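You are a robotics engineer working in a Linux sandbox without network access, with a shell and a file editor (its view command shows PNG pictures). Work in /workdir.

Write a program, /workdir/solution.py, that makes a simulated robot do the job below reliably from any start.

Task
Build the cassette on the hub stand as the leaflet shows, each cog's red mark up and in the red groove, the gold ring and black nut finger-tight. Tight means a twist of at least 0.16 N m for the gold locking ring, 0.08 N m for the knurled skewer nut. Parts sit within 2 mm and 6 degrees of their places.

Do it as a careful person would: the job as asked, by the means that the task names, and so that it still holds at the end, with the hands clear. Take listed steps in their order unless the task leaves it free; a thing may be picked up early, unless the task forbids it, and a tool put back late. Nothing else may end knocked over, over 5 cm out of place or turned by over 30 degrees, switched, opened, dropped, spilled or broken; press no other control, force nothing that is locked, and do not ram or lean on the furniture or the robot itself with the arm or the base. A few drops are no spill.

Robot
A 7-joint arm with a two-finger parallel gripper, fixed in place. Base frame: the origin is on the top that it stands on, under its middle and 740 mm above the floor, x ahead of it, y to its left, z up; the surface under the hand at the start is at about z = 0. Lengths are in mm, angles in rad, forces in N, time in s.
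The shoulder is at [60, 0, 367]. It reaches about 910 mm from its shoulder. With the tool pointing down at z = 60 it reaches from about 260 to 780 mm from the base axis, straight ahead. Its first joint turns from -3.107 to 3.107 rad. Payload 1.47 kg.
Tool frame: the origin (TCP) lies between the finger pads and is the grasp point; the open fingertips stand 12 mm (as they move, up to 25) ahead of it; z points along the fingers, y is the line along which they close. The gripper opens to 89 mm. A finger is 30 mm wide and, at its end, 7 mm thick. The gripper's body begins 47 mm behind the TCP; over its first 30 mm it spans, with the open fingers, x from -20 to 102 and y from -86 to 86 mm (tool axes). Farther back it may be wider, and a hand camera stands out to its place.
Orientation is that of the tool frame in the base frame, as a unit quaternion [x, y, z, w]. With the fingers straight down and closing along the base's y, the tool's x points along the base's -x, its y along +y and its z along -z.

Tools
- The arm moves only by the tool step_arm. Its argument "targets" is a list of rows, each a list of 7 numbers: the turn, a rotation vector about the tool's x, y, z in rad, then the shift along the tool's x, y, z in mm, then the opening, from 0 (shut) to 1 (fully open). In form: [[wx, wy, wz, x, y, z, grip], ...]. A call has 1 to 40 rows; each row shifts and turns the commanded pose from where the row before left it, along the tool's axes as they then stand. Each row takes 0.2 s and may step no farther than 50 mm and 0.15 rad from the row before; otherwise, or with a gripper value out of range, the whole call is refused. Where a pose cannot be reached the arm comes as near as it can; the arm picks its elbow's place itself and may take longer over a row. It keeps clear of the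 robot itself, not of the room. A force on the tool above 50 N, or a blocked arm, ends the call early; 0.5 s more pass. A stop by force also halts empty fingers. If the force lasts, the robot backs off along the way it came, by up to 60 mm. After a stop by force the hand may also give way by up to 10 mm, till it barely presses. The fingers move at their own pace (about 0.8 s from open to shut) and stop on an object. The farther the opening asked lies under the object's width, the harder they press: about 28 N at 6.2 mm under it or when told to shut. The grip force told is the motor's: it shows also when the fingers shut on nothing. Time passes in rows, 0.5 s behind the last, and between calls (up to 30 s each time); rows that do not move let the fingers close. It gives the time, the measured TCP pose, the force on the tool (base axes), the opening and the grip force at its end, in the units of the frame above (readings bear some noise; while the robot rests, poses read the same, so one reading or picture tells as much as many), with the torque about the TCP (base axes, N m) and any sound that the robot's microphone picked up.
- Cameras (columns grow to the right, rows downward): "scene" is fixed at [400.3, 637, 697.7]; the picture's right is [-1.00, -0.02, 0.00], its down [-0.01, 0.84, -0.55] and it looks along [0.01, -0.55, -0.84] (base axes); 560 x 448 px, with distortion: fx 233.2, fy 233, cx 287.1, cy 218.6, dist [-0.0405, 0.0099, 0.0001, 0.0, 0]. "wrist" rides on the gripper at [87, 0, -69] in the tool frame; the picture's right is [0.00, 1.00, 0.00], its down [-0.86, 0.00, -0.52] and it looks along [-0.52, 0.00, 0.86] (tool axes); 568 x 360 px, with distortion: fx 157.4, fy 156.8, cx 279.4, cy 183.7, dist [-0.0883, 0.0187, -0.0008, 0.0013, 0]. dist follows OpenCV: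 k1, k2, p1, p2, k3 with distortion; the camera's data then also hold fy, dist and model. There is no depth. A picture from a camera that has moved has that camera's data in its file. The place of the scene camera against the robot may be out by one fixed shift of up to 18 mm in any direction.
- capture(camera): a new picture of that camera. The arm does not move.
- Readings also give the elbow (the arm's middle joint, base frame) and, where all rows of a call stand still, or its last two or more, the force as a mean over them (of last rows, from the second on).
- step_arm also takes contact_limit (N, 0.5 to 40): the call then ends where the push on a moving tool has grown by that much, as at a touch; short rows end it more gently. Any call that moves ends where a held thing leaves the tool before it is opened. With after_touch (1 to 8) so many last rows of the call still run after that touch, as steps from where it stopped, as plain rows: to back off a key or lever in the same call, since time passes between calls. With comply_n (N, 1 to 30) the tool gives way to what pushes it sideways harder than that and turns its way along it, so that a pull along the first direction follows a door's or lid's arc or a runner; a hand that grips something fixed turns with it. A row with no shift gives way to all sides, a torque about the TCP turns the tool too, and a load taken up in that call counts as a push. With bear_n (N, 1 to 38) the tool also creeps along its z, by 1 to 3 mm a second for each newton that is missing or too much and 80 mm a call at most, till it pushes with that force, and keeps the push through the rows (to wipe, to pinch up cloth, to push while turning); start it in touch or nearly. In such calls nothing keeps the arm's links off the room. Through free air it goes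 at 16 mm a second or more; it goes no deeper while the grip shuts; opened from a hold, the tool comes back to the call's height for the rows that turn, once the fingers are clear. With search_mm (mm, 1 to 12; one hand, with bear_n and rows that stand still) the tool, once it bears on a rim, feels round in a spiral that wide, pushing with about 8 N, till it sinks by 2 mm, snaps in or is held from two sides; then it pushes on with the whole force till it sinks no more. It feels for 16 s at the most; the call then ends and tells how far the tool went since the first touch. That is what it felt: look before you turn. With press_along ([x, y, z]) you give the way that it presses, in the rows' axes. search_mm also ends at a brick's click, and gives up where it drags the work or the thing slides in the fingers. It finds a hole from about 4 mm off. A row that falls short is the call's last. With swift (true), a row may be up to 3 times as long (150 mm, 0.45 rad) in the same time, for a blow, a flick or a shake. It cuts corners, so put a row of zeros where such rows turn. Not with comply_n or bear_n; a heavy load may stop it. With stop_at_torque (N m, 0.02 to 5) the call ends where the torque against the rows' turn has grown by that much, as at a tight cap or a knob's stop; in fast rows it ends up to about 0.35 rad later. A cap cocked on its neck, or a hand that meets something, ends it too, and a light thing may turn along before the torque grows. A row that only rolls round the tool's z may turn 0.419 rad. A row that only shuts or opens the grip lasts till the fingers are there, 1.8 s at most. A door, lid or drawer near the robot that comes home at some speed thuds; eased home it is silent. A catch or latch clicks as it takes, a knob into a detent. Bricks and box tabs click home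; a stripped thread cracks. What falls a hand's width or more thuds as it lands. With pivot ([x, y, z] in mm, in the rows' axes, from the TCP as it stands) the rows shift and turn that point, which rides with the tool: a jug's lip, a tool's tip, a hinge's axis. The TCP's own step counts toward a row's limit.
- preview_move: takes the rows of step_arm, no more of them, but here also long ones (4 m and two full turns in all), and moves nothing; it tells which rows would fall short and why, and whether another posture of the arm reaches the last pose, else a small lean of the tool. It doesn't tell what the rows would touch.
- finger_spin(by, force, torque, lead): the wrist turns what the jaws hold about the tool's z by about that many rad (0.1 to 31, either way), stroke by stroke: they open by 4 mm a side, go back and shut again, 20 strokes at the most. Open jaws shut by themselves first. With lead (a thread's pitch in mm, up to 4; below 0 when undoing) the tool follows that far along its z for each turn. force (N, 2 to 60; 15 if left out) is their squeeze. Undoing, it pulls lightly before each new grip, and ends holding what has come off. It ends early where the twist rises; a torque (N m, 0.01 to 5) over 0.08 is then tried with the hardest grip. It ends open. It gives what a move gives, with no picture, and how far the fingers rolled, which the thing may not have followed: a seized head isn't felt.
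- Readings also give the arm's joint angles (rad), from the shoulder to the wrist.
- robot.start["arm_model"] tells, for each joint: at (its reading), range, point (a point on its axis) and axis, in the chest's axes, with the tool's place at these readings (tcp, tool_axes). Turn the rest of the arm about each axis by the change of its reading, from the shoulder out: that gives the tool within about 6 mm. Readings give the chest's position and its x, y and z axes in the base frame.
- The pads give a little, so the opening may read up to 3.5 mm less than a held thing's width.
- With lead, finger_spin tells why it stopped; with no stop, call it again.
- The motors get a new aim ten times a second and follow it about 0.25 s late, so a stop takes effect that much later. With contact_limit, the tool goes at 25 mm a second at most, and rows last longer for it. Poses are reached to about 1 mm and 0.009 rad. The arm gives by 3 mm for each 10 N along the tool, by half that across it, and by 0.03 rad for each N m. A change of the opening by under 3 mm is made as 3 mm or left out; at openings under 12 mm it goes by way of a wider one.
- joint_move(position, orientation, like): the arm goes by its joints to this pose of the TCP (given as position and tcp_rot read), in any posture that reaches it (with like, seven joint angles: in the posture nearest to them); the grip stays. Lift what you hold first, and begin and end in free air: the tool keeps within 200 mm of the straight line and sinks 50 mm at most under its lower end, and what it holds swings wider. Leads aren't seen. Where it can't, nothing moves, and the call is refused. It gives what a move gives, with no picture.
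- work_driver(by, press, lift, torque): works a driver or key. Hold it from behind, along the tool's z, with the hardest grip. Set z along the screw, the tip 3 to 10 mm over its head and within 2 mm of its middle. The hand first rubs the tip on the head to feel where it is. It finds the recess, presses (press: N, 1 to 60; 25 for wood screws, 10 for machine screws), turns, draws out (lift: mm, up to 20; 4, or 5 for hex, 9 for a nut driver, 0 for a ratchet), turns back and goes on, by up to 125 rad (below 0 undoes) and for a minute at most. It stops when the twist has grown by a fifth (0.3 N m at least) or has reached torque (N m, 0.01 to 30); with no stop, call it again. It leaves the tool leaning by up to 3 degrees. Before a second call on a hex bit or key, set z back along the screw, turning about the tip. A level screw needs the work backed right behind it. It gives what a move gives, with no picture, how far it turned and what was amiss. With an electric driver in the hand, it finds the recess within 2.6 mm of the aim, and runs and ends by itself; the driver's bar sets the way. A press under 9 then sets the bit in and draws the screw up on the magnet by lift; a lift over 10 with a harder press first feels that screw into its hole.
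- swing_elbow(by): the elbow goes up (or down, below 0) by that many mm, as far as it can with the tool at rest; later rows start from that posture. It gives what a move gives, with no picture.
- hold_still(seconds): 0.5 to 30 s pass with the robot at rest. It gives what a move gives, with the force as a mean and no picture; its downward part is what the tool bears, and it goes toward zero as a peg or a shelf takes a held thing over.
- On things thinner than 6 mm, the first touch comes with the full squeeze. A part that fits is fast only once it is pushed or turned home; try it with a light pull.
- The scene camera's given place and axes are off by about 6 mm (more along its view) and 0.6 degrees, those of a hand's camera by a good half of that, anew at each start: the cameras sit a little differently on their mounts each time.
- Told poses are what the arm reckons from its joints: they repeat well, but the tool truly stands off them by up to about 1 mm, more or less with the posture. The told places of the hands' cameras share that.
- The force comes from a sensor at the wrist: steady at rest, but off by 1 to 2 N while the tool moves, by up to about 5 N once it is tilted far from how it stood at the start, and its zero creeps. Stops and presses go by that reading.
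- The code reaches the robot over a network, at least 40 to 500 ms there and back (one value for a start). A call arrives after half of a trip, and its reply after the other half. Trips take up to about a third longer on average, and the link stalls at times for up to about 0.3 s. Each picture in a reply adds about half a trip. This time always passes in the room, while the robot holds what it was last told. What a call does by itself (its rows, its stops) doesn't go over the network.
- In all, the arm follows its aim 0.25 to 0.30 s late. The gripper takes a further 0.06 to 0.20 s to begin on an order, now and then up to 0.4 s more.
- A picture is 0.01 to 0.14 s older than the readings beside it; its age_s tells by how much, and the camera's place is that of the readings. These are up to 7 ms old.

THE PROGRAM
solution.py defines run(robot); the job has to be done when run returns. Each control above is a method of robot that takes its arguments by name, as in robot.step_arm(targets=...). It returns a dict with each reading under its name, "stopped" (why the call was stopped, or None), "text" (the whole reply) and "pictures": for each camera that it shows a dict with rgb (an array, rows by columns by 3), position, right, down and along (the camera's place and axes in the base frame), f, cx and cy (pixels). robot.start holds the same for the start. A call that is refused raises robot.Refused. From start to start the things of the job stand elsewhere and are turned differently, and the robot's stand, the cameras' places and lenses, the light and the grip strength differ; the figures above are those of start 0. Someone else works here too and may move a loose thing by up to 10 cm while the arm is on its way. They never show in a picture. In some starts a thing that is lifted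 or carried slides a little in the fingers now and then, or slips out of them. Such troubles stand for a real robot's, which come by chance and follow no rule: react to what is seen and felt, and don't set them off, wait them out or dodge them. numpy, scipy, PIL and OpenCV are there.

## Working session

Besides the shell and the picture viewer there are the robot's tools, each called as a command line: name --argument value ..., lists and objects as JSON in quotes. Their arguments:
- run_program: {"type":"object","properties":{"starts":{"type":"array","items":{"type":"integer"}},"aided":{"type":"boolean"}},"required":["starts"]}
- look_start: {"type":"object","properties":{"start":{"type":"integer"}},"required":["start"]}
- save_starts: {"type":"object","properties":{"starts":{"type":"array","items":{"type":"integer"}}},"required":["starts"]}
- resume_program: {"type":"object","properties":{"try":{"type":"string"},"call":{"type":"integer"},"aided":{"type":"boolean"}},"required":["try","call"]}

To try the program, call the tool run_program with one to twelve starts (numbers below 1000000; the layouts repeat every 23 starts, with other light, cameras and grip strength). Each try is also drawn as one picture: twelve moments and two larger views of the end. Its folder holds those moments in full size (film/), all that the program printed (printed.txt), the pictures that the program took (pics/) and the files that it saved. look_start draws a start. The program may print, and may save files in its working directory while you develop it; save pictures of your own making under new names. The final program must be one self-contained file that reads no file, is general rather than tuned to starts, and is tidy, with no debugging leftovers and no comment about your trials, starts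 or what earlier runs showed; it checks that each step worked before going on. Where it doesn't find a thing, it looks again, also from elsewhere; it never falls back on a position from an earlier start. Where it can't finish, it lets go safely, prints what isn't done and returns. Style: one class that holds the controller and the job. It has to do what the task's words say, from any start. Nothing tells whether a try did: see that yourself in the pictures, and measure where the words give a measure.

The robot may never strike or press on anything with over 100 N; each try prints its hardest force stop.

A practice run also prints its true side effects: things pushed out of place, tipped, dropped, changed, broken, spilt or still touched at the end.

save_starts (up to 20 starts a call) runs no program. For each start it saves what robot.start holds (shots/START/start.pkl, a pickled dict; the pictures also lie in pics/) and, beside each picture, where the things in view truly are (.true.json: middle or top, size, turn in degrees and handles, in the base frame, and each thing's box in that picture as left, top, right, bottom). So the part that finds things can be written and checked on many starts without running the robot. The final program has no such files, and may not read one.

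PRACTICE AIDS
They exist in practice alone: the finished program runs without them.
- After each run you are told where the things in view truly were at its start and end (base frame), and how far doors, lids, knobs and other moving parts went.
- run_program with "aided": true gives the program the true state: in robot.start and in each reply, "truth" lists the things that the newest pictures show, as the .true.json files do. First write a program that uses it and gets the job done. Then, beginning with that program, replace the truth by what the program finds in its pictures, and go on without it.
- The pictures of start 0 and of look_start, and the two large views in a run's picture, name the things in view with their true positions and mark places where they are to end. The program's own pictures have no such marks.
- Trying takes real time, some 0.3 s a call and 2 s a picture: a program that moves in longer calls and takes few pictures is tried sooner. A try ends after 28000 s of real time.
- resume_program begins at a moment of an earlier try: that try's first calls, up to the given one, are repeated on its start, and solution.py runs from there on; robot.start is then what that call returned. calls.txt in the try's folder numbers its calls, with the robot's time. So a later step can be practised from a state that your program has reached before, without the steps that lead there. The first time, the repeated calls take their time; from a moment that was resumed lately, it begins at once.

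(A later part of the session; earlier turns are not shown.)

```bash
cd /workdir && wc -l dev/*.py && sed -n 1,420p dev/main.py
```

```text
    83 dev/ba.py
    80 dev/base.py
    25 dev/cam.py
   159 dev/core.py
    21 dev/e1.py
    30 dev/e2.py
    46 dev/e3.py
    20 dev/e4.py
    80 dev/job.py
  1042 dev/main.py
   694 dev/main_v1.py
   837 dev/main_v2.py
   139 dev/vis.py
    58 dev/wrap.py
  3314 total
"""Build a bicycle cassette on the hub stand.

All places are in the frame of the kit's board: the origin lies on the table under the
middle spacer peg, x runs along the row of pegs, y points to the hub and z is up.
Lengths are in mm and angles in degrees unless a name says otherwise.
"""
from contextlib import suppress
from itertools import product
from types import SimpleNamespace

import cv2
import numpy as np
from scipy.ndimage import gaussian_filter1d, map_coordinates
from scipy.optimize import least_squares
from scipy.spatial.transform import Rotation

X, Y, Z = np.eye(3)
FLAT = np.eye(3)
FULL_OPENING = 88.9
WRIST_END = 2.8

BOARD_TOP, STAND_TOP = 12.0, 20.0
PEGS = np.array([[x, 0.0, 23.5] for x in range(-234, 235, 78)])
HUB = np.array([0.0, 191.9, 0.0])
SEAT, RIM, SKEWER_TOP, CLEAR = 126.3, 163.0, 188.0, 240.0
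LOOKOUT = np.array([0.0, 80.0, 260.0])
STACK_PITCH, THREAD_PITCH = 4.7, 1.0
# teeth: middle of the cog in the kit, width, turn of its mark
COGS = {32: ((205, 252, 78.4), 133, -5), 28: ((-205, 252, 70), 117, -5),
        24: ((205, 205, 62.3), 101, -5), 21: ((-205, 205, 56), 89, -5),
        18: ((-205, 158, 50.3), 77, -5), 16: ((205, 158, 46), 68.6, -5),
        14: ((200, 80, 21), 60, -25), 12: ((-200, 80, 24), 52, 40)}
# rounded boxes: x, y, half length, half width, rounding, top
FIXTURES = [(0, 122.5, 298, 153.5, 0, BOARD_TOP), (0, HUB[1], 70, 70, 0, STAND_TOP),
            (0, HUB[1], 0, 0, 67, 140), (0, HUB[1], 0, 0, 45, SKEWER_TOP),
            *((0, y + 200, 400, 0, 200, top) for y, top in ((285, 45), (320, 100), (360, 270))),
            (200, 80, 0, 0, 30, 26), (-200, 80, 0, 0, 26, 26), (-95, 70, 0, 0, 20, 30),
            *((x, 0, 0, 0, 21, 26) for x in PEGS[:, 0]),
            *((x, y, 42, 7, 0, 34) for x in (205, -205) for y in (158, 205, 252))]


def vec(*values):
    return np.array(values, float)


def norm(v):
    return np.linalg.norm(v, axis=-1)


def rot(axis, degrees):
    return Rotation.from_rotvec(np.radians(degrees) * np.array(axis) / norm(axis)).as_matrix()


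def rotvec(matrix):
    return Rotation.from_matrix(matrix).as_rotvec()


def heading(v):
    return np.degrees(np.arctan2(v[1], v[0]))


def wrap(degrees):
    return (degrees + 180) % 360 - 180


def down(yaw, pitch=0):
    """Tool axes with the fingers down and the camera toward yaw; pitch 90 lays them level."""
    return rot(Z, yaw) @ rot(X, 180 - pitch)


def at_height(point, z):
    return vec(point[0], point[1], z)


def upright(turn):
    """Axes of a cog that stands in a rack with its mark to the front."""
    return rot(Y, turn) @ rot([0, -1, 1], 180)


def fingertip(gap):
    """How far the fingertips stand ahead of the tool's origin."""
    return np.interp(gap, (20, 41, 62, 89), (25.5, 24.2, 20.8, 12.5))


def box_distance(boxes, points):
    """Level distance from each rounded box to each point."""
    boxes = np.reshape(boxes, (-1,) + (1,) * (points.ndim - 1) + (6,))
    beyond = abs(points[..., :2] - boxes[..., :2]) - boxes[..., 2:4]
    return norm(np.maximum(beyond, 0)) + np.minimum(beyond.max(-1), 0) - boxes[..., 4]


def ground(places, radius=0):
    """Height of the hub's stand, the board or the table under things of this radius."""
    board, stand = box_distance(FIXTURES[:2], places) <= radius
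    return np.where(stand, STAND_TOP, BOARD_TOP * board)


def make_part(name, kind, middle, width, foot, depth, under=0.0, teeth=0, turn=0.0, lean=0):
    """A part of the kit.

    The fingers grip it round its middle, which lies foot above its underside and depth ahead of
    the tool's origin, with the tool leaning by lean. Under is the top of the cog fitted before it.
    """
    axes = upright(turn) if teeth > 14 else rot(Z, turn)
    return SimpleNamespace(name=name, kind=kind, middle=vec(*middle), axes=axes, home=vec(*middle), home_axes=axes,
                           width=width, foot=foot, depth=depth, under=under, teeth=teeth, lean=lean,
                           racked=teeth > 14, lost=kind == "nut")


def kit():
    """The parts in the order of the leaflet."""
    parts = []
    for index, (teeth, (middle, width, turn)) in enumerate(COGS.items()):
        under = SEAT + index * STACK_PITCH
        if teeth > 12:
            parts.append(make_part(f"spacer {index + 1}", "spacer", PEGS[index], 41, 1.5,
                                   20.3 if teeth == 14 else 17.5, under, lean=6 if index > 1 else -6))
        foot, depth = (4, 19.5) if teeth == 12 else (1, fingertip(width) - 3)
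        parts.append(make_part(f"the {teeth}-tooth cog", "cog", middle, width, foot, depth, under, teeth, turn))
    return parts + [make_part("the gold ring", "ring", (-95, 70, 28), 39, 8, 18.5),
                    make_part("the skewer nut", "nut", HUB, 19, 10, 20)]


def spokes(count, phase=0):
    angles = np.radians(phase + np.arange(count) * 360 / count)
    return np.c_[np.cos(angles), np.sin(angles), np.zeros(count)]


def grid(reach, step):
    """Level offsets on a square grid, shaped (n, 1, 3)."""
    line = np.arange(-reach, reach + 1e-6, step)
    return np.stack(np.meshgrid(line, line, [0.0]), -1).reshape(-1, 1, 3)


def make_view(picture, fit, wrist=True):
    """A picture with its camera in the board's frame; fit = camera mount error, board pose."""
    mount = fit[:6] * wrist
    axes = np.array([picture["right"], picture["down"], picture["along"]], float).T
    board = rot(Z, fit[8])
    place = picture["position"] + axes @ mount[:3] - vec(fit[6], fit[7], 0)
    return SimpleNamespace(
        rgb=picture["rgb"], wrist=wrist, at=place @ board, dist=picture["dist"],
        axes=board.T @ axes @ Rotation.from_rotvec(mount[3:]).as_matrix(),
        f=vec(picture["f"], picture["fy"]), c=vec(picture["cx"], picture["cy"]))


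def project(view, points):
    q = (points - view.at) @ view.axes
    depth = np.maximum(q[..., 2], 1e-3)
    x, y = q[..., 0] / depth, q[..., 1] / depth
    k1, k2, p1, p2, k3 = view.dist
    r = x * x + y * y
    gain = 1 + r * (k1 + r * (k2 + r * k3))
    return np.stack([x * gain + 2 * p1 * x * y + p2 * (r + 2 * x * x),
                     y * gain + 2 * p2 * x * y + p1 * (r + 2 * y * y)], -1) * view.f + view.c


def sample(image, view, points):
    pixels = np.clip(project(view, points), -1, 1000)
    return map_coordinates(image, [pixels[..., 1], pixels[..., 0]], order=1, mode="nearest")


def in_sight(view, points):
    """Which points lie in the picture and are not hidden by the gripper."""
    q = (points - view.at) @ view.axes
    u, v = np.moveaxis(project(view, points), -1, 0)
    rows, columns = view.rgb.shape[:2]
    seen = (q[..., 2] > 0.35 * norm(q)) & (u > 4) & (u < columns - 5) & (v > 4) & (v < rows - 5)
    if view.wrist:
        aside, below = abs(u - view.c[0]), v - view.c[1] - 20
        seen &= (below < 78) & ((below < 0) | (aside < 52) | (aside > 95 + below))
    return seen


def channel(view, index):
    return np.log(view.rgb[..., index].astype(np.float32) + 25)


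def blur(image, sigma):
    return cv2.GaussianBlur(image, (0, 0), sigma)


def detail(image, sigma):
    return blur(image, sigma) - blur(image, 2.3 * sigma)


def tint(view):
    """Brightness and warmth of a picture as one complex image."""
    return blur(channel(view, 1), 0.6) + 2j * blur(channel(view, 0) - channel(view, 2), 0.9)


def bench_places(step, height):
    """A grid of places this far above the board and the table round it."""
    x, y = np.meshgrid(np.arange(-340.0, 341, step), np.arange(-100.0, 309, step))
    places = np.stack([x, y, 0 * x], -1)
    places[..., 2] = height + ground(places, 7)
    return places


def best_places(places, score, least, apart):
    """Places where the score peaks, the best first."""
    score = score.astype(np.float32)
    peaks = (score > least) & (score == cv2.dilate(score, np.ones((apart, apart))))
    return places[peaks][np.argsort(-score[peaks])]


def band_mean(image, inner, outer):
    """Mean of the image over a ring around each pixel."""
    line = np.arange(-int(outer), int(outer) + 1)
    radius = np.hypot(*np.meshgrid(line, line))
    kernel = ((radius >= inner) & (radius <= outer)).astype(np.float32)
    return cv2.filter2D(image, -1, kernel / kernel.sum())


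class CassetteBuilder:
    """Moves the arm in the board's frame and builds the cassette with it."""

    def __init__(self, robot):
        self.robot = robot
        self.model = robot.start.get("arm_model")
        self.reply = robot.start
        self.set_frame(np.zeros(9))
        self.opening = min(self.gap, FULL_OPENING)
        self.held_at, self.held_axes = np.zeros(3), FLAT
        self.way_back = []
        self.first_view = None
        self.floor = 0.0
        self.left = kit()

    # ------------------------------------------------------------------ motion

    def set_frame(self, fit):
        self.fit = fit
        self.origin, self.board = vec(fit[6], fit[7], 0), rot(Z, fit[8])
        self.read(self.reply)
        self.aim = (self.p, self.axes)

    def read(self, reply):
        self.reply = reply
        self.p = (reply["position"] - self.origin) @ self.board
        self.axes = self.board.T @ Rotation.from_quat(reply["tcp_rot"]).as_matrix()
        self.force = vec(*reply.get("mean force", reply["force"])) @ self.board
        self.twist = reply["wrist_torque"][2]
        self.gap = reply["finger_gap"]
        self.joints = vec(*reply["joint angles"])

    def row(self, turn=(0, 0, 0), shift=(0, 0, 0)):
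        return [*map(float, turn), *map(float, shift), self.opening / FULL_OPENING]

    def send(self, rows, **options):
        """Run rows; tell whether they ended early."""
        for first in range(0, len(rows), 40):
            self.read(self.robot.step_arm(targets=rows[first:first + 40], **options))
            if self.reply["stopped"] or "out of reach" in self.reply["text"]:
                self.aim = (self.p, self.axes)
                return True
        return False

    def follow(self, legs, **options):
        """Go along legs (place, axes, mm per row); tell whether that ended early."""
        rows = []
        for place, axes, step in legs:
            start, start_axes = self.aim
            turn, shift = rotvec(start_axes.T @ axes), place - start
            count = max(1, int(np.ceil(max(norm(shift) / step, norm(turn) / 0.14) - 1e-6)))
            for k in range(count):
                now = start_axes @ Rotation.from_rotvec(turn * k / count).as_matrix()
                rows.append(self.row(turn / count, shift @ now / count))
            self.aim = (vec(*place), axes)
        return self.send(rows, **options)

    def glide(self, *legs):
        if self.follow(legs):
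            raise RuntimeError(self.reply["stopped"] or "a place is out of reach")

    def feel(self, place, axes, step, limit):
        """Move until something is touched; tell whether it was."""
        touched = self.follow([(place, axes, step)], contact_limit=limit)
        if touched and "left the tool" in self.reply["text"]:
            raise RuntimeError(self.reply["stopped"])
        return touched

    def arrive(self, *legs):
        """Glide to a pose in free air and take out any drift of the commanded pose."""
        self.glide(*legs)
        place, axes = self.aim
        if norm(self.p - place) > 1.3 or norm(rotvec(self.axes.T @ axes)) > 0.012:
            self.aim = (self.p, self.axes)
            self.glide((place, axes, 10))

    def grip(self, opening):
        self.opening = float(opening)
        self.send([self.row()])

    def forward(self, joints):
        """Tool pose and joint axes in the base frame for these joint angles."""
        turn, shift, lines = np.eye(3), vec(*self.reply["chest position"]), []
        for angle, zero, axis, point in zip(joints, *(self.model[k] for k in ("at", "axis", "point"))):
            lines.append((turn @ axis, turn @ point + shift))
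            step = rot(axis, np.degrees(angle - zero))
            shift = shift + turn @ (point - step @ point)
            turn = turn @ step
        directions, points = np.swapaxes(lines, 0, 1)
        return (turn @ self.model["tcp"] + shift, turn @ np.transpose(self.model["tool_axes"]),
                directions, points)

    def posture(self, place, axes):
        """Elbow-up joint angles for a pose."""
        place, axes = self.origin + self.board @ place, self.board @ axes
        bearing = heading(place - 250 * axes[:, 2] - 60 * X)
        if axes[2, 2] < -0.5:
            ideal = vec(np.radians(bearing), 0.1, 0, 2, 0, 1,
                        np.radians(wrap(bearing - heading(axes[:, 0]))))
        else:
            ideal = vec(np.radians(bearing), 0.9, 0, 1.56, 1.15, 1.9, 2.2)
        low, high = np.transpose(self.model["range"])
        joints = ideal
        for k in range(40):
            tip, tool, directions, points = self.forward(joints)
            error = np.r_[(place - tip) / 300, rotvec(axes @ tool.T)]
            jacobian = np.r_[np.cross(directions, tip - points).T / 300, directions.T]
            inverse = jacobian.T @ np.linalg.inv(jacobian @ jacobian.T + 1e-3 * np.eye(6))
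            step = inverse @ error + 0.2 * (k < 25) * (np.eye(7) - inverse @ jacobian) @ (ideal - joints)
            joints = np.clip(joints + step / max(1, abs(step).max() / 0.3), low + 0.05, high - 0.05)
        return joints

    def jump(self, place, axes):
        """Go to a pose by the joints, which also sets the elbow upright."""
        self.read(self.robot.joint_move(
            position=(self.origin + self.board @ place).tolist(),
            orientation=Rotation.from_matrix(self.board @ axes).as_quat().tolist(),
            like=self.posture(place, axes).tolist()))
        self.aim = (place, axes)
        if self.reply["stopped"]:
            self.aim = (self.p, self.axes)
            raise RuntimeError(self.reply["stopped"])

    # ------------------------------------------------------------------ vision

    def picture(self, camera="wrist"):
        return self.robot.capture(camera=camera)["pictures"][camera]

    def look(self):
        return make_view(self.picture(), self.fit)

    @staticmethod
    def spot_board(picture, wrist):
        """(score, x, y, yaw) of the row of spacers that has the blue stand beside it."""
        view = make_view(picture, np.zeros(9), wrist)
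        places = (vec(300, 0, PEGS[0, 2]) + grid(800, 2)).reshape(801, 801, 3)
        red = channel(view, 0)
        blueness = channel(view, 2) - red
        plan = sample(red, view, places)
        inside, band, outside = (band_mean(plan, *r) for r in ((0, 6.5), (8.5, 10.5), (12.5, 15.5)))
        ring = (np.minimum(inside, outside) - band) * in_sight(view, places)
        rings = best_places(places, ring, 0.11, 15)[:60]
        best = (0, 0, 0, 0)
        for first, second in np.argwhere(abs(norm(rings[:, None] - rings) - 156) < 9):
            for k in range(5):
                row = rings[first] + np.outer(np.arange(7) - k, rings[second] - rings[first]) / 2
                distance = norm(row[:, None] - rings)
                hit = distance.min(1) < 9
                if hit.sum() < 4:
                    continue
                along, middle = np.polyfit(PEGS[hit, 0], rings[distance.argmin(1)[hit]], 1)
                board = rot(Z, heading(along))
                stand = middle + (HUB + grid(55, 11)[:, 0]) @ board.T
                wood = np.median(sample(blueness, view, middle + (PEGS[:-1] * X + [39, 25, 0]) @ board.T))
                blue = np.mean((sample(blueness, view, stand) > wood + 0.3) & in_sight(view, stand))
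                if blue > 0.1:
                    best = max(best, (hit.sum() + 2 * blue, *middle[:2], heading(along)))
        return best

    @staticmethod
    def spot_disc(view, image, middle, radius, reach):
        """Middle of a level disc that is brighter in the image than what surrounds it."""
        rays = spokes(60)
        pixel = norm(middle - view.at) / view.f[0]
        tries = middle + grid(reach, 0.75)
        contrast = (sample(image, view, tries + rays * (radius - pixel))
                    - sample(image, view, tries + rays * (radius + pixel)))
        middle = tries[contrast.mean(1).argmax(), 0]
        across = np.linspace(-2.5, 2.5, 41) * pixel
        terms = np.c_[rays[:, :2], np.ones(60)]
        for _ in range(2):
            profile = sample(image, view, middle + rays[:, None] * (radius + across)[:, None])
            edge = -gaussian_filter1d(profile, 5, axis=1, order=1, mode="nearest")
            edge = np.maximum(edge - 0.6 * edge.max(1, keepdims=True), 0)
            strength = edge.sum(1) + 1e-9
            offset = edge @ across / strength
            weight = trust = np.minimum(strength / np.median(strength), 1)
            for _ in range(4):
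                change = np.linalg.lstsq(terms * weight[:, None], offset * weight, rcond=None)[0]
                weight = trust / np.hypot(1, (terms @ change - offset) * 4 / pixel)
            middle = middle + at_height(change, 0)
        return middle

    @staticmethod
    def spot_spoke_holes(view, reach):
        """Pairs (place, pixel) for the bright spoke holes in the hub's flange."""
        holes = at_height(HUB, 118) + spokes(16) * 26.3
        seen = in_sight(view, holes)
        for z in (122, 135, 148, RIM):
            crossing = holes + (view.at - holes) * (z - 118) / (view.at[2] - 118)
            seen &= norm((crossing - HUB)[:, :2]) > 22
        holes = holes[seen]
        if len(holes) < 4:
            return []
        spots = detail(channel(view, 1), 0.7)
        tries = holes + grid(reach, 0.4)
        tries = tries[np.minimum(sample(spots, view, tries), 0.15).mean(1).argmax()] + grid(1.5, 0.15)
        value = sample(spots, view, tries)
        weight = np.maximum(value - 0.6 * value.max(0), 1e-9)[..., None]
        found = project(view, (weight * tries).sum(0) / weight.sum(0))
        return [pair for pair, peak in zip(zip(holes, found), value.max(0)) if peak > 0.02]

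    def adjust(self, pictures):
        """Fit the camera's mount and the board's pose to the pegs and spoke holes seen."""
        fit = self.fit
        for peg_reach, hole_reach in ((18, 0), (4, 6), (1.5, 1.5)):
```

```bash
cd /workdir && sed -n 420,800p dev/main.py
```

```text
        for peg_reach, hole_reach in ((18, 0), (4, 6), (1.5, 1.5)):
            marks = []
            for picture in pictures:
                view = make_view(picture, fit)
                pairs = [(peg, project(view, self.spot_disc(view, channel(view, 0), peg, 15.7, peg_reach)))
                         for peg in PEGS + Z / 2 if in_sight(view, peg + spokes(12) * (17 + peg_reach)).all()
                         and view.at[2] - peg[2] > 0.7 * norm(view.at - peg)]
                if hole_reach and view.at[2] > CLEAR:
                    pairs += self.spot_spoke_holes(view, hole_reach)
                if pairs:
                    marks.append((picture, *map(np.array, zip(*pairs))))

            def misses(trial):
                return np.concatenate([trial[:3] / 40, trial[3:6] * 12] + [
                    (project(make_view(picture, trial), places) - pixels).ravel()
                    for picture, places, pixels in marks])

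            fit = least_squares(misses, fit, loss="soft_l1", f_scale=0.3, x_scale="jac").x
        left = abs(misses(fit))
        return fit, len(left) > 60 and np.median(left) < 0.3

    def survey(self):
        """Find the board, then measure it and the hand camera closely."""
        start = self.robot.start["pictures"]
        found = max(self.spot_board(start[name], name == "wrist") for name in ("scene", "wrist"))
        for bearing in (0, 35, -35, 70, -70):
            if found[0] < 6:
                self.set_frame(np.zeros(9))
                self.jump(rot(Z, bearing) @ vec(520, 0, 380), down(bearing))
                found = max(self.spot_board(self.picture(name), name == "wrist") for name in ("scene", "wrist"))
            if found[0] < 6:
                continue
            self.set_frame(np.r_[np.zeros(6), found[1:]])
            self.jump(vec(0, 60, 320), down(-90))
            self.glide((vec(0, 110, 240), down(-90), 45))
            pictures = [self.picture()]
            found = self.spot_board(pictures[0], True)
            if found[0] < 6:
                continue
            self.set_frame(np.r_[np.zeros(6), found[1:]])
            for *way, yaw in (((0, 190, 228), -10), ((0, 190, 228), 70),
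                              ((0, 60, 215), (0, 20, 110), 70), ((0, 40, 110), 0)):
                self.glide(*((vec(*place), down(yaw), 45) for place in way))
                pictures.append(self.picture())
            fit, sound = self.adjust(pictures)
            if sound:
                self.set_frame(fit)
                return
            self.glide((at_height(self.p, 320), self.axes, 45))
            found = (0,)
        raise RuntimeError("the kit was not found")

    @staticmethod
    def board_move(first, view):
        """Shift and turn (x, y, yaw) of the board between two views."""
        places = vec(0, 120, BOARD_TOP) + grid(306, 3)[:, 0]
        near = box_distance([*FIXTURES[7:], (0, 300, 330, 170, 0, 0)], places).min(0) < 12
        stand = (box_distance(FIXTURES[1], places)[0] < 12) & (places[:, 1] < 175)
        places = places[in_sight(first, places) & (ground(places, 8) > 0) & (stand | ~near)]
        move = None
        for sigma in (5, 2.5, 1):
            was, image = sample(detail(channel(first, 0), sigma), first, places), detail(channel(view, 0), sigma)
            if move is None:
                shifts = grid(110, 10)
                move = shifts[(sample(image, view, places[::9] + shifts) @ was[::9]).argmax(), 0]
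            move = least_squares(lambda m: sample(image, view, places @ rot(Z, -m[2]) + at_height(m, 0)) - was,
                                 move, loss="cauchy", f_scale=0.02, x_scale="jac", xtol=1e-3).x
        return move

    def track(self):
        """Look over the board and follow it if it has been moved."""
        for _ in range(3):
            self.jump(LOOKOUT, down(-90))
            self.grip(FULL_OPENING)
            view = self.look()
            self.first_view = self.first_view or view
            x, y, yaw = self.board_move(self.first_view, view)
            moved = np.hypot(x, y) + 4 * abs(yaw)
            if moved > 1:
                self.set_frame(self.fit + [0, 0, 0, 0, 0, 0, *self.board @ (x, y, yaw)])
            if moved < 8:
                self.jump(LOOKOUT, down(0))
                return
        raise RuntimeError("the board is not where it was")

    # ---------------------------------------------------------------- handling

    def hold(self, middle, axes):
        """Note how the part lies in the fingers, which have centred it between them."""
        self.held_at = (middle - self.p) @ self.axes * [1, 0, 1]
        self.held_axes = self.aim[1].T @ axes

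    def over_hub(self, x, y, z, axes=FLAT):
        """Tool pose that puts the held part at this pose against the hub's axis."""
        tool = axes @ self.held_axes.T
        return HUB + [x, y, z] - tool @ self.held_at, tool

    def part(self):
        """Where the held part is, against the hub's axis."""
        return self.p + self.axes @ self.held_at - HUB

    def holding(self):
        return self.gap - self.opening > (3.5 if self.opening else 0.7)

    def crowding(self, part, place, axes):
        """By how many mm the open hand at this pose comes too near what stands on the bench."""
        half = part.width / 2 + 5
        hand = np.array([(x, side * y, z) for side in (1, -1) for xs, ys, z in (
            ((-15, 0, 15), (half, half + 8), fingertip(2 * half)), ((-15, 15), (half + 14,), 8),
            ((-20, 20), (half + 38,), -30), ((-20, 40, 102), (0, 30, 55), -47), ((-46,), (0, 22), -68))
            for x in xs for y in ys]) @ axes.T + place
        hand[:, 2] = np.maximum(hand[:, 2], ground(part.middle))
        boxes = np.array(FIXTURES + [(*cog.middle[:2], cog.width / 2, 2, 0, cog.middle[2] + cog.width / 2)
                                     for cog in self.left if cog.racked])
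        boxes = boxes[norm(boxes[:, :2] - part.middle[:2]) > 4]
        margin = np.where(norm(hand - part.middle) > 65, 8, 3)
        return ((margin - box_distance(boxes, hand)) * (boxes[:, 5:] > hand[:, 2])).max(1, initial=0).sum()

    def edge_grasp(self, part):
        """Tool pose that takes a lying part by its edges, clear of other things, and its turn on the part."""
        grasps = []
        for spin, lean, shift in product(wrap(90 + np.linspace(0, 360, part.teeth or 36, endpoint=False)),
                                         range(-18, 28, 3), (0, 5, -5)):
            axes = part.axes @ down(spin) @ rot(Y, lean)
            place = part.middle - axes @ [shift, 0, part.depth]
            yaw, last_yaw = heading(axes[:, 0]), abs(spin) if part.teeth else 0
            cost = ((abs(lean - part.lean) + abs(shift)) / 5 + (abs(yaw) + last_yaw / 2) / 70
                    + 30 * abs(axes[2, 1]) + 20 * (last_yaw > 145 or abs(yaw) > 172))
            grasps.append((cost + self.crowding(part, place, axes), yaw, place, axes, spin))
        for _, yaw, place, axes, spin in sorted(grasps, key=lambda grasp: grasp[0]):
            joints = self.posture(place + 25 * Z, axes)
            if joints[3] > 0.7 and abs(joints[6]) < WRIST_END and (abs(yaw) < 90 or joints[6] * yaw < 0):
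                return place, axes, spin
        raise RuntimeError("it lies out of reach")

    @staticmethod
    def inward(place, z):
        """A place above this one that is within easy reach."""
        return vec(min(place[0], 170), place[1], z)

    def reach_over(self, place, axes):
        """Come to rest at a pose above a part, by a way that clears the hub and the racks."""
        start, start_axes = self.aim
        height = CLEAR if max(start[1], place[1]) > 85 or abs(axes[1, 0]) > 0.5 else 110
        self.arrive((at_height(start, max(height, start[2])), start_axes, 45),
                    (self.inward(place, height), axes, 45), (place, axes, 45))

    def take(self, part, place, axes, thickness, spare):
        """Lower the open fingers round a part, to within spare of this place, and shut them."""
        if self.feel(place, axes, 4, 4) and norm(self.p - place) > spare:
            raise RuntimeError("the fingers met something beside it")
        self.grip(max(thickness - 7, 0))
        if not self.holding() or abs(self.gap - thickness) > 2.5:
            self.grip(min(self.gap + 12, FULL_OPENING))
            raise RuntimeError("the fingers did not get it")
        self.way_back = [(*self.aim, 40)]

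    def carry(self, *legs):
        self.way_back += legs[:2]
        self.glide(*legs)
        self.way_back += legs[2:]

    def fetch_lying(self, part):
        """Take a lying part by its edges and bring it over the skewer."""
        place, axes, spin = self.edge_grasp(part)
        self.opening = min(part.width + 11, FULL_OPENING)
        self.reach_over(place + 22 * Z, axes)
        self.take(part, place, axes, part.width, 6)
        self.hold(part.middle, part.axes @ rot(Z, 0 if part.teeth else spin))
        place, yaw = self.aim[0], heading(axes[:, 0])
        lifted = place + 30 * Z if place[1] < 85 and abs(yaw) < 30 else self.inward(place, CLEAR)
        over, last_axes = self.over_hub(0, 0, 218 + part.foot)
        self.carry((place + 9 * Z, axes, 2.3), (place + 30 * Z, axes, 11), (lifted, axes, 45),
                   (at_height((lifted + 3 * over) / 4, over[2]), rot(Z, -yaw) @ axes, 45), (over, last_axes, 30))

    def fetch_racked(self, part):
        """Pinch an upright cog by its faces, turn it mark up and bring it over the skewer."""
        distance = norm(at_height(self.origin + self.board @ part.middle, 0))
        axes = part.axes @ part.home_axes.T @ rot(Y, -np.interp(distance, (300, 345), (5, 15))) @ down(0)
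        place = part.middle - axes[:, 2] * (50 if part.teeth > 18 else 49)
        up = np.cross(axes[:, 1], np.cross(Z, axes[:, 1]))
        up /= norm(up)
        self.opening = 8 + 12 * up[2] ** 3
        self.reach_over(place + (part.width / 2 - 15) * up, axes)
        self.take(part, place, axes, 2, part.width / 2 - 31)
        self.hold(part.middle, part.axes)
        place, side = self.aim[0], np.sign(place[0])
        self.carry((place + 30 * up, axes, 15), (at_height(place + 30 * up, 250), axes, 40), *(
            (*self.over_hub(*middle, rot(Y, -10) @ rot(X, pitch) @ down(yaw) @ self.held_axes), 45)
            for middle, pitch, yaw in (((side * 115, -90, 235), 15, -50), ((side * 25, -65, 255), 50, -115))),
            (*self.over_hub(0, 0, 222), 45))
        self.jump(*self.over_hub(0, 0, 212))

    def rise(self, z):
        """Lift the held part to this height, gently, since it may bind on the hub."""
        self.aim = (self.p, self.aim[1])
        for _ in range(4):
            if not self.feel(self.p + max(z - self.part()[2], 1) * Z, self.aim[1], 3, 6):
                return
        raise RuntimeError("it is stuck on the hub")

    def put_back(self, part):
        """Return the held part to where it was taken from."""
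        if norm(self.part()[:2]) < 30:
            self.rise(SKEWER_TOP + 8 + part.foot)
        (start, axes, _), (lifted, _, _), *legs = self.way_back
        place, up = part.middle - axes @ (self.held_at * [1, 0, 1]), (lifted - start) / norm(lifted - start)
        self.way_back = []
        self.arrive(*((at, turned, 30) for at, turned, _ in legs[::-1]), (place + 30 * up, axes, 30))
        self.feel(place, axes, 3, 3)
        self.grip(min(self.gap + 10, FULL_OPENING))
        self.glide((place + (25 + part.racked * part.width / 3) * up, axes, 20))

    def withdraw(self):
        """Bring the empty hand away from the work, fingers down."""
        place, axes = self.aim
        if axes[2, 2] < -0.5:
            self.glide((place + 30 * Z, axes, 20), (self.inward(place, max(place[2] + 30, CLEAR)), axes, 40))
            return
        swung = rot(Z, -8) @ axes
        self.glide((place - 48 * axes[:, 2] - 20 * X, swung, 15), (vec(-50, 60, 220), swung, 45))
        self.jump(LOOKOUT, down(-90))

    # ---------------------------------------------------------------- mounting

    def feel_centre(self, z, play):
        """Touch the skewer with three sides of the part's hole; give how far off the hole was."""
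        self.glide((*self.over_hub(0, 0, z), 16))
        touches = []
        for way in spokes(3, 90):
            legs = [(*self.over_hub(*way[:2] * reach, z), step) for reach, step in ((play - 6.5, 5), (play + 9, 1.8))]
            if not self.follow(legs, contact_limit=2.5) or not self.holding():
                raise RuntimeError("its hole is not round the skewer")
            touches.append(self.part()[:2])
        touches = np.array(touches)
        offset = at_height(np.linalg.solve(np.c_[2 * touches, np.ones(3)], norm(touches) ** 2), 0)
        if abs(norm(touches[0] - offset[:2]) - play) > 2.5:
            raise RuntimeError("its hole is not round the skewer")
        self.held_at = self.held_at - offset @ self.axes
        return offset

    def feel_depth(self, part):
        """Set an edge-held part off-centre on the rim to learn how deep it sits in the fingers."""
        x, y, _ = -2.4 * self.axes[:, 1]
        rest = RIM + part.foot
        self.glide((*self.over_hub(x, y, self.part()[2]), 10), (*self.over_hub(x, y, rest + 7), 5))
        if not self.feel(*self.over_hub(x, y, rest - 7), 1.5, 2.5):
            raise RuntimeError("it did not meet the hub")
        if self.p[2] - fingertip(self.gap) < part.under + 2.8:
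            raise RuntimeError("it sits too deep in the fingers")
        self.held_at = self.held_at + (rest - self.part()[2]) * self.axes[2]

    def search(self, reach):
        """Let the robot feel round for the hole while it bears on the rim."""
        self.send([self.row()] * 2, bear_n=4, search_mm=reach, press_along=(-self.axes[2]).tolist())
        self.aim = (self.p, self.axes)

    def mount_spacer(self, part):
        """Set the spacer off-centre on the rim, so that it tips, and draw it against the hub."""
        way = 1 if part.lean >= 0 else -1
        start = -2.3 * way
        for _ in range(2):
            self.feel_centre(181, 15.2)
            self.feel_depth(part)
            self.glide((*self.over_hub(0, 2.4, RIM + 5), 5), (*self.over_hub(start, 2.4, RIM + 5), 5),
                       (*self.over_hub(start, 2.4, RIM - 0.3), 2.7))
            z = self.part()[2] - 2
            self.glide((*self.over_hub(start, -2.6, z), 1))
            y = self.part()[1] + 0.4
            self.glide((*self.over_hub(start, y, z), 5), (*self.over_hub(3 * way, y, z), 1.2))
            x, y, _ = self.part()
            if abs(x) < 1.3 and abs(y) < 1.3 and self.holding():
                level = rot(Y, 6 * way)
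                self.glide((*self.over_hub(x + 1.2 * way, y, z - 2, level), 0.6),
                           (*self.over_hub(x - 0.3 * way, y, z - 2.5, level), 1))
                self.feel(*self.over_hub(x - 0.3 * way, y, SEAT - 2, level), 3, 2.5)
                if self.part()[2] < RIM - 0.5:
                    return
            self.rise(RIM + 9)
        raise RuntimeError("it does not go on")

    def sinks(self, rest):
        """Lower the cog where it is; tell whether it went well under its resting height on the rim."""
        self.feel(self.p - 45 * Z, self.aim[1], 1.5 if self.part()[2] > rest - 2.8 else 4, 3)
        return self.part()[2] < rest - 2.8

    def twist_on(self, rest, axes):
        """Turn a cog that bears on the rim to and fro until its key drops into the groove."""
        x, y, z = self.part()
        for twist in (2.5, 5, 0, -2.5, -5):
            self.glide((*self.over_hub(x, y, z - 2.2, axes @ rot(Z, twist)), 1))
            if self.part()[2] < z - 1 and self.sinks(rest):
                return True
        return False

    def mount_cog(self, part):
        """Centre the cog by touch, then find the splines by pressing, searching and twisting."""
        rest = RIM + part.foot
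        tilt = rot(X, -4 if part.racked and part.teeth == 16 else 0)
        for attempt, turn in enumerate((0, 0, 6, -6)):
            offset = self.feel_centre(183 if part.racked else 180 + part.foot, 14.5)
            if not part.racked:
                self.feel_depth(part)
            elif attempt == 0 and abs(offset[0]) > 1.5:
                self.held_axes = self.held_axes @ rot(Z, offset[0])
            axes = tilt @ rot(Z, turn)
            self.glide((*self.over_hub(0, 0, max(self.part()[2], rest + 4), axes), 10),
                       (*self.over_hub(0, 0, rest + 4, axes), 8))
            if self.feel(*self.over_hub(0, 0, rest - 5, axes), 1.2, 3) and self.part()[2] > rest - 2.8:
                self.search(3)
            if norm(self.part()[:2]) < 3.5 and (self.sinks(rest) or self.twist_on(rest, axes)):
                return
            self.rise(rest + 8)
        raise RuntimeError("it does not go on")

    def mount_ring(self, part):
        self.feel_centre(186, 9)
        self.glide((*self.over_hub(0, 0, 186), 10), (*self.over_hub(0, 0, 181), 5))
        if not self.feel(*self.over_hub(0, 0, 163), 1.5, 3):
            raise RuntimeError("it did not meet the hub")

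    def mount_nut(self, part):
        rest = SKEWER_TOP + part.foot
        self.arrive((*self.over_hub(0, 0, rest + 8), 12))
        self.feel(*self.over_hub(0, 0, rest - 18), 1.5, 2.5)
        if abs(self.part()[2] - (rest - 8)) > 1.5:
            self.search(7)
        place, axes = self.p, self.aim[1]
        for way in (X, -X):
            if not self.feel(place + 6 * way + Z, axes, 1.5, 2.5):
                raise RuntimeError("it is not on the skewer")
        self.glide((place, axes, 2))

    def mount(self, part):
        """Bring a part onto the hub; take it anew when it slips out or sits badly in the fingers."""
        for _ in range(5):
            try:
                if self.holding() and self.way_back:
                    self.put_back(part)
                self.withdraw()
                self.track()
                if part.lost:
                    self.find(part)
                (self.fetch_racked if part.racked else self.fetch_lying)(part)
                getattr(self, "mount_" + part.kind)(part)
                if self.holding():
                    return
            except RuntimeError as trouble:
                print(f"Trouble with {part.name}: {trouble}")
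            self.aim = (self.p, self.axes)
            self.grip(self.opening)
            part.lost = True
        raise RuntimeError(f"{part.name} could not be fitted")

    def let_go(self, part):
        self.way_back = []
        if part.racked:
            self.opening = 8
            place, axes = self.aim
            self.glide(*[(place + 4 * Z, axes, 4)] * 3)
        else:
            self.grip(min(self.gap + 8, FULL_OPENING))

    def press_home(self, top):
        """Press the top cog down with the fingertips; give the tool's height at the touch."""
        self.glide((self.aim[0] + 14 * Z, self.aim[1], 14))
        self.opening = 40
        touch = top + fingertip(self.opening)
        self.arrive((at_height(HUB, touch + 9), down(0), 30))
        if not self.feel(at_height(HUB, touch - 6), down(0), 1, 3) or abs(self.p[2] - touch) > 2:
            raise RuntimeError("the stack has not the right height")
        return self.p[2]

    def roll(self, turn, pitch=0.0):
        """Rows that roll the tool by this many rad and advance it along a thread."""
        count = max(1, int(np.ceil(abs(turn) / 0.41)))
        feed = pitch * turn / (2 * np.pi)
        place, axes = self.aim
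        self.aim = (place + feed * axes[:, 2], axes @ rot(Z, np.degrees(turn)))
        return [self.row(Z * turn / count, Z * feed / count)] * count
```

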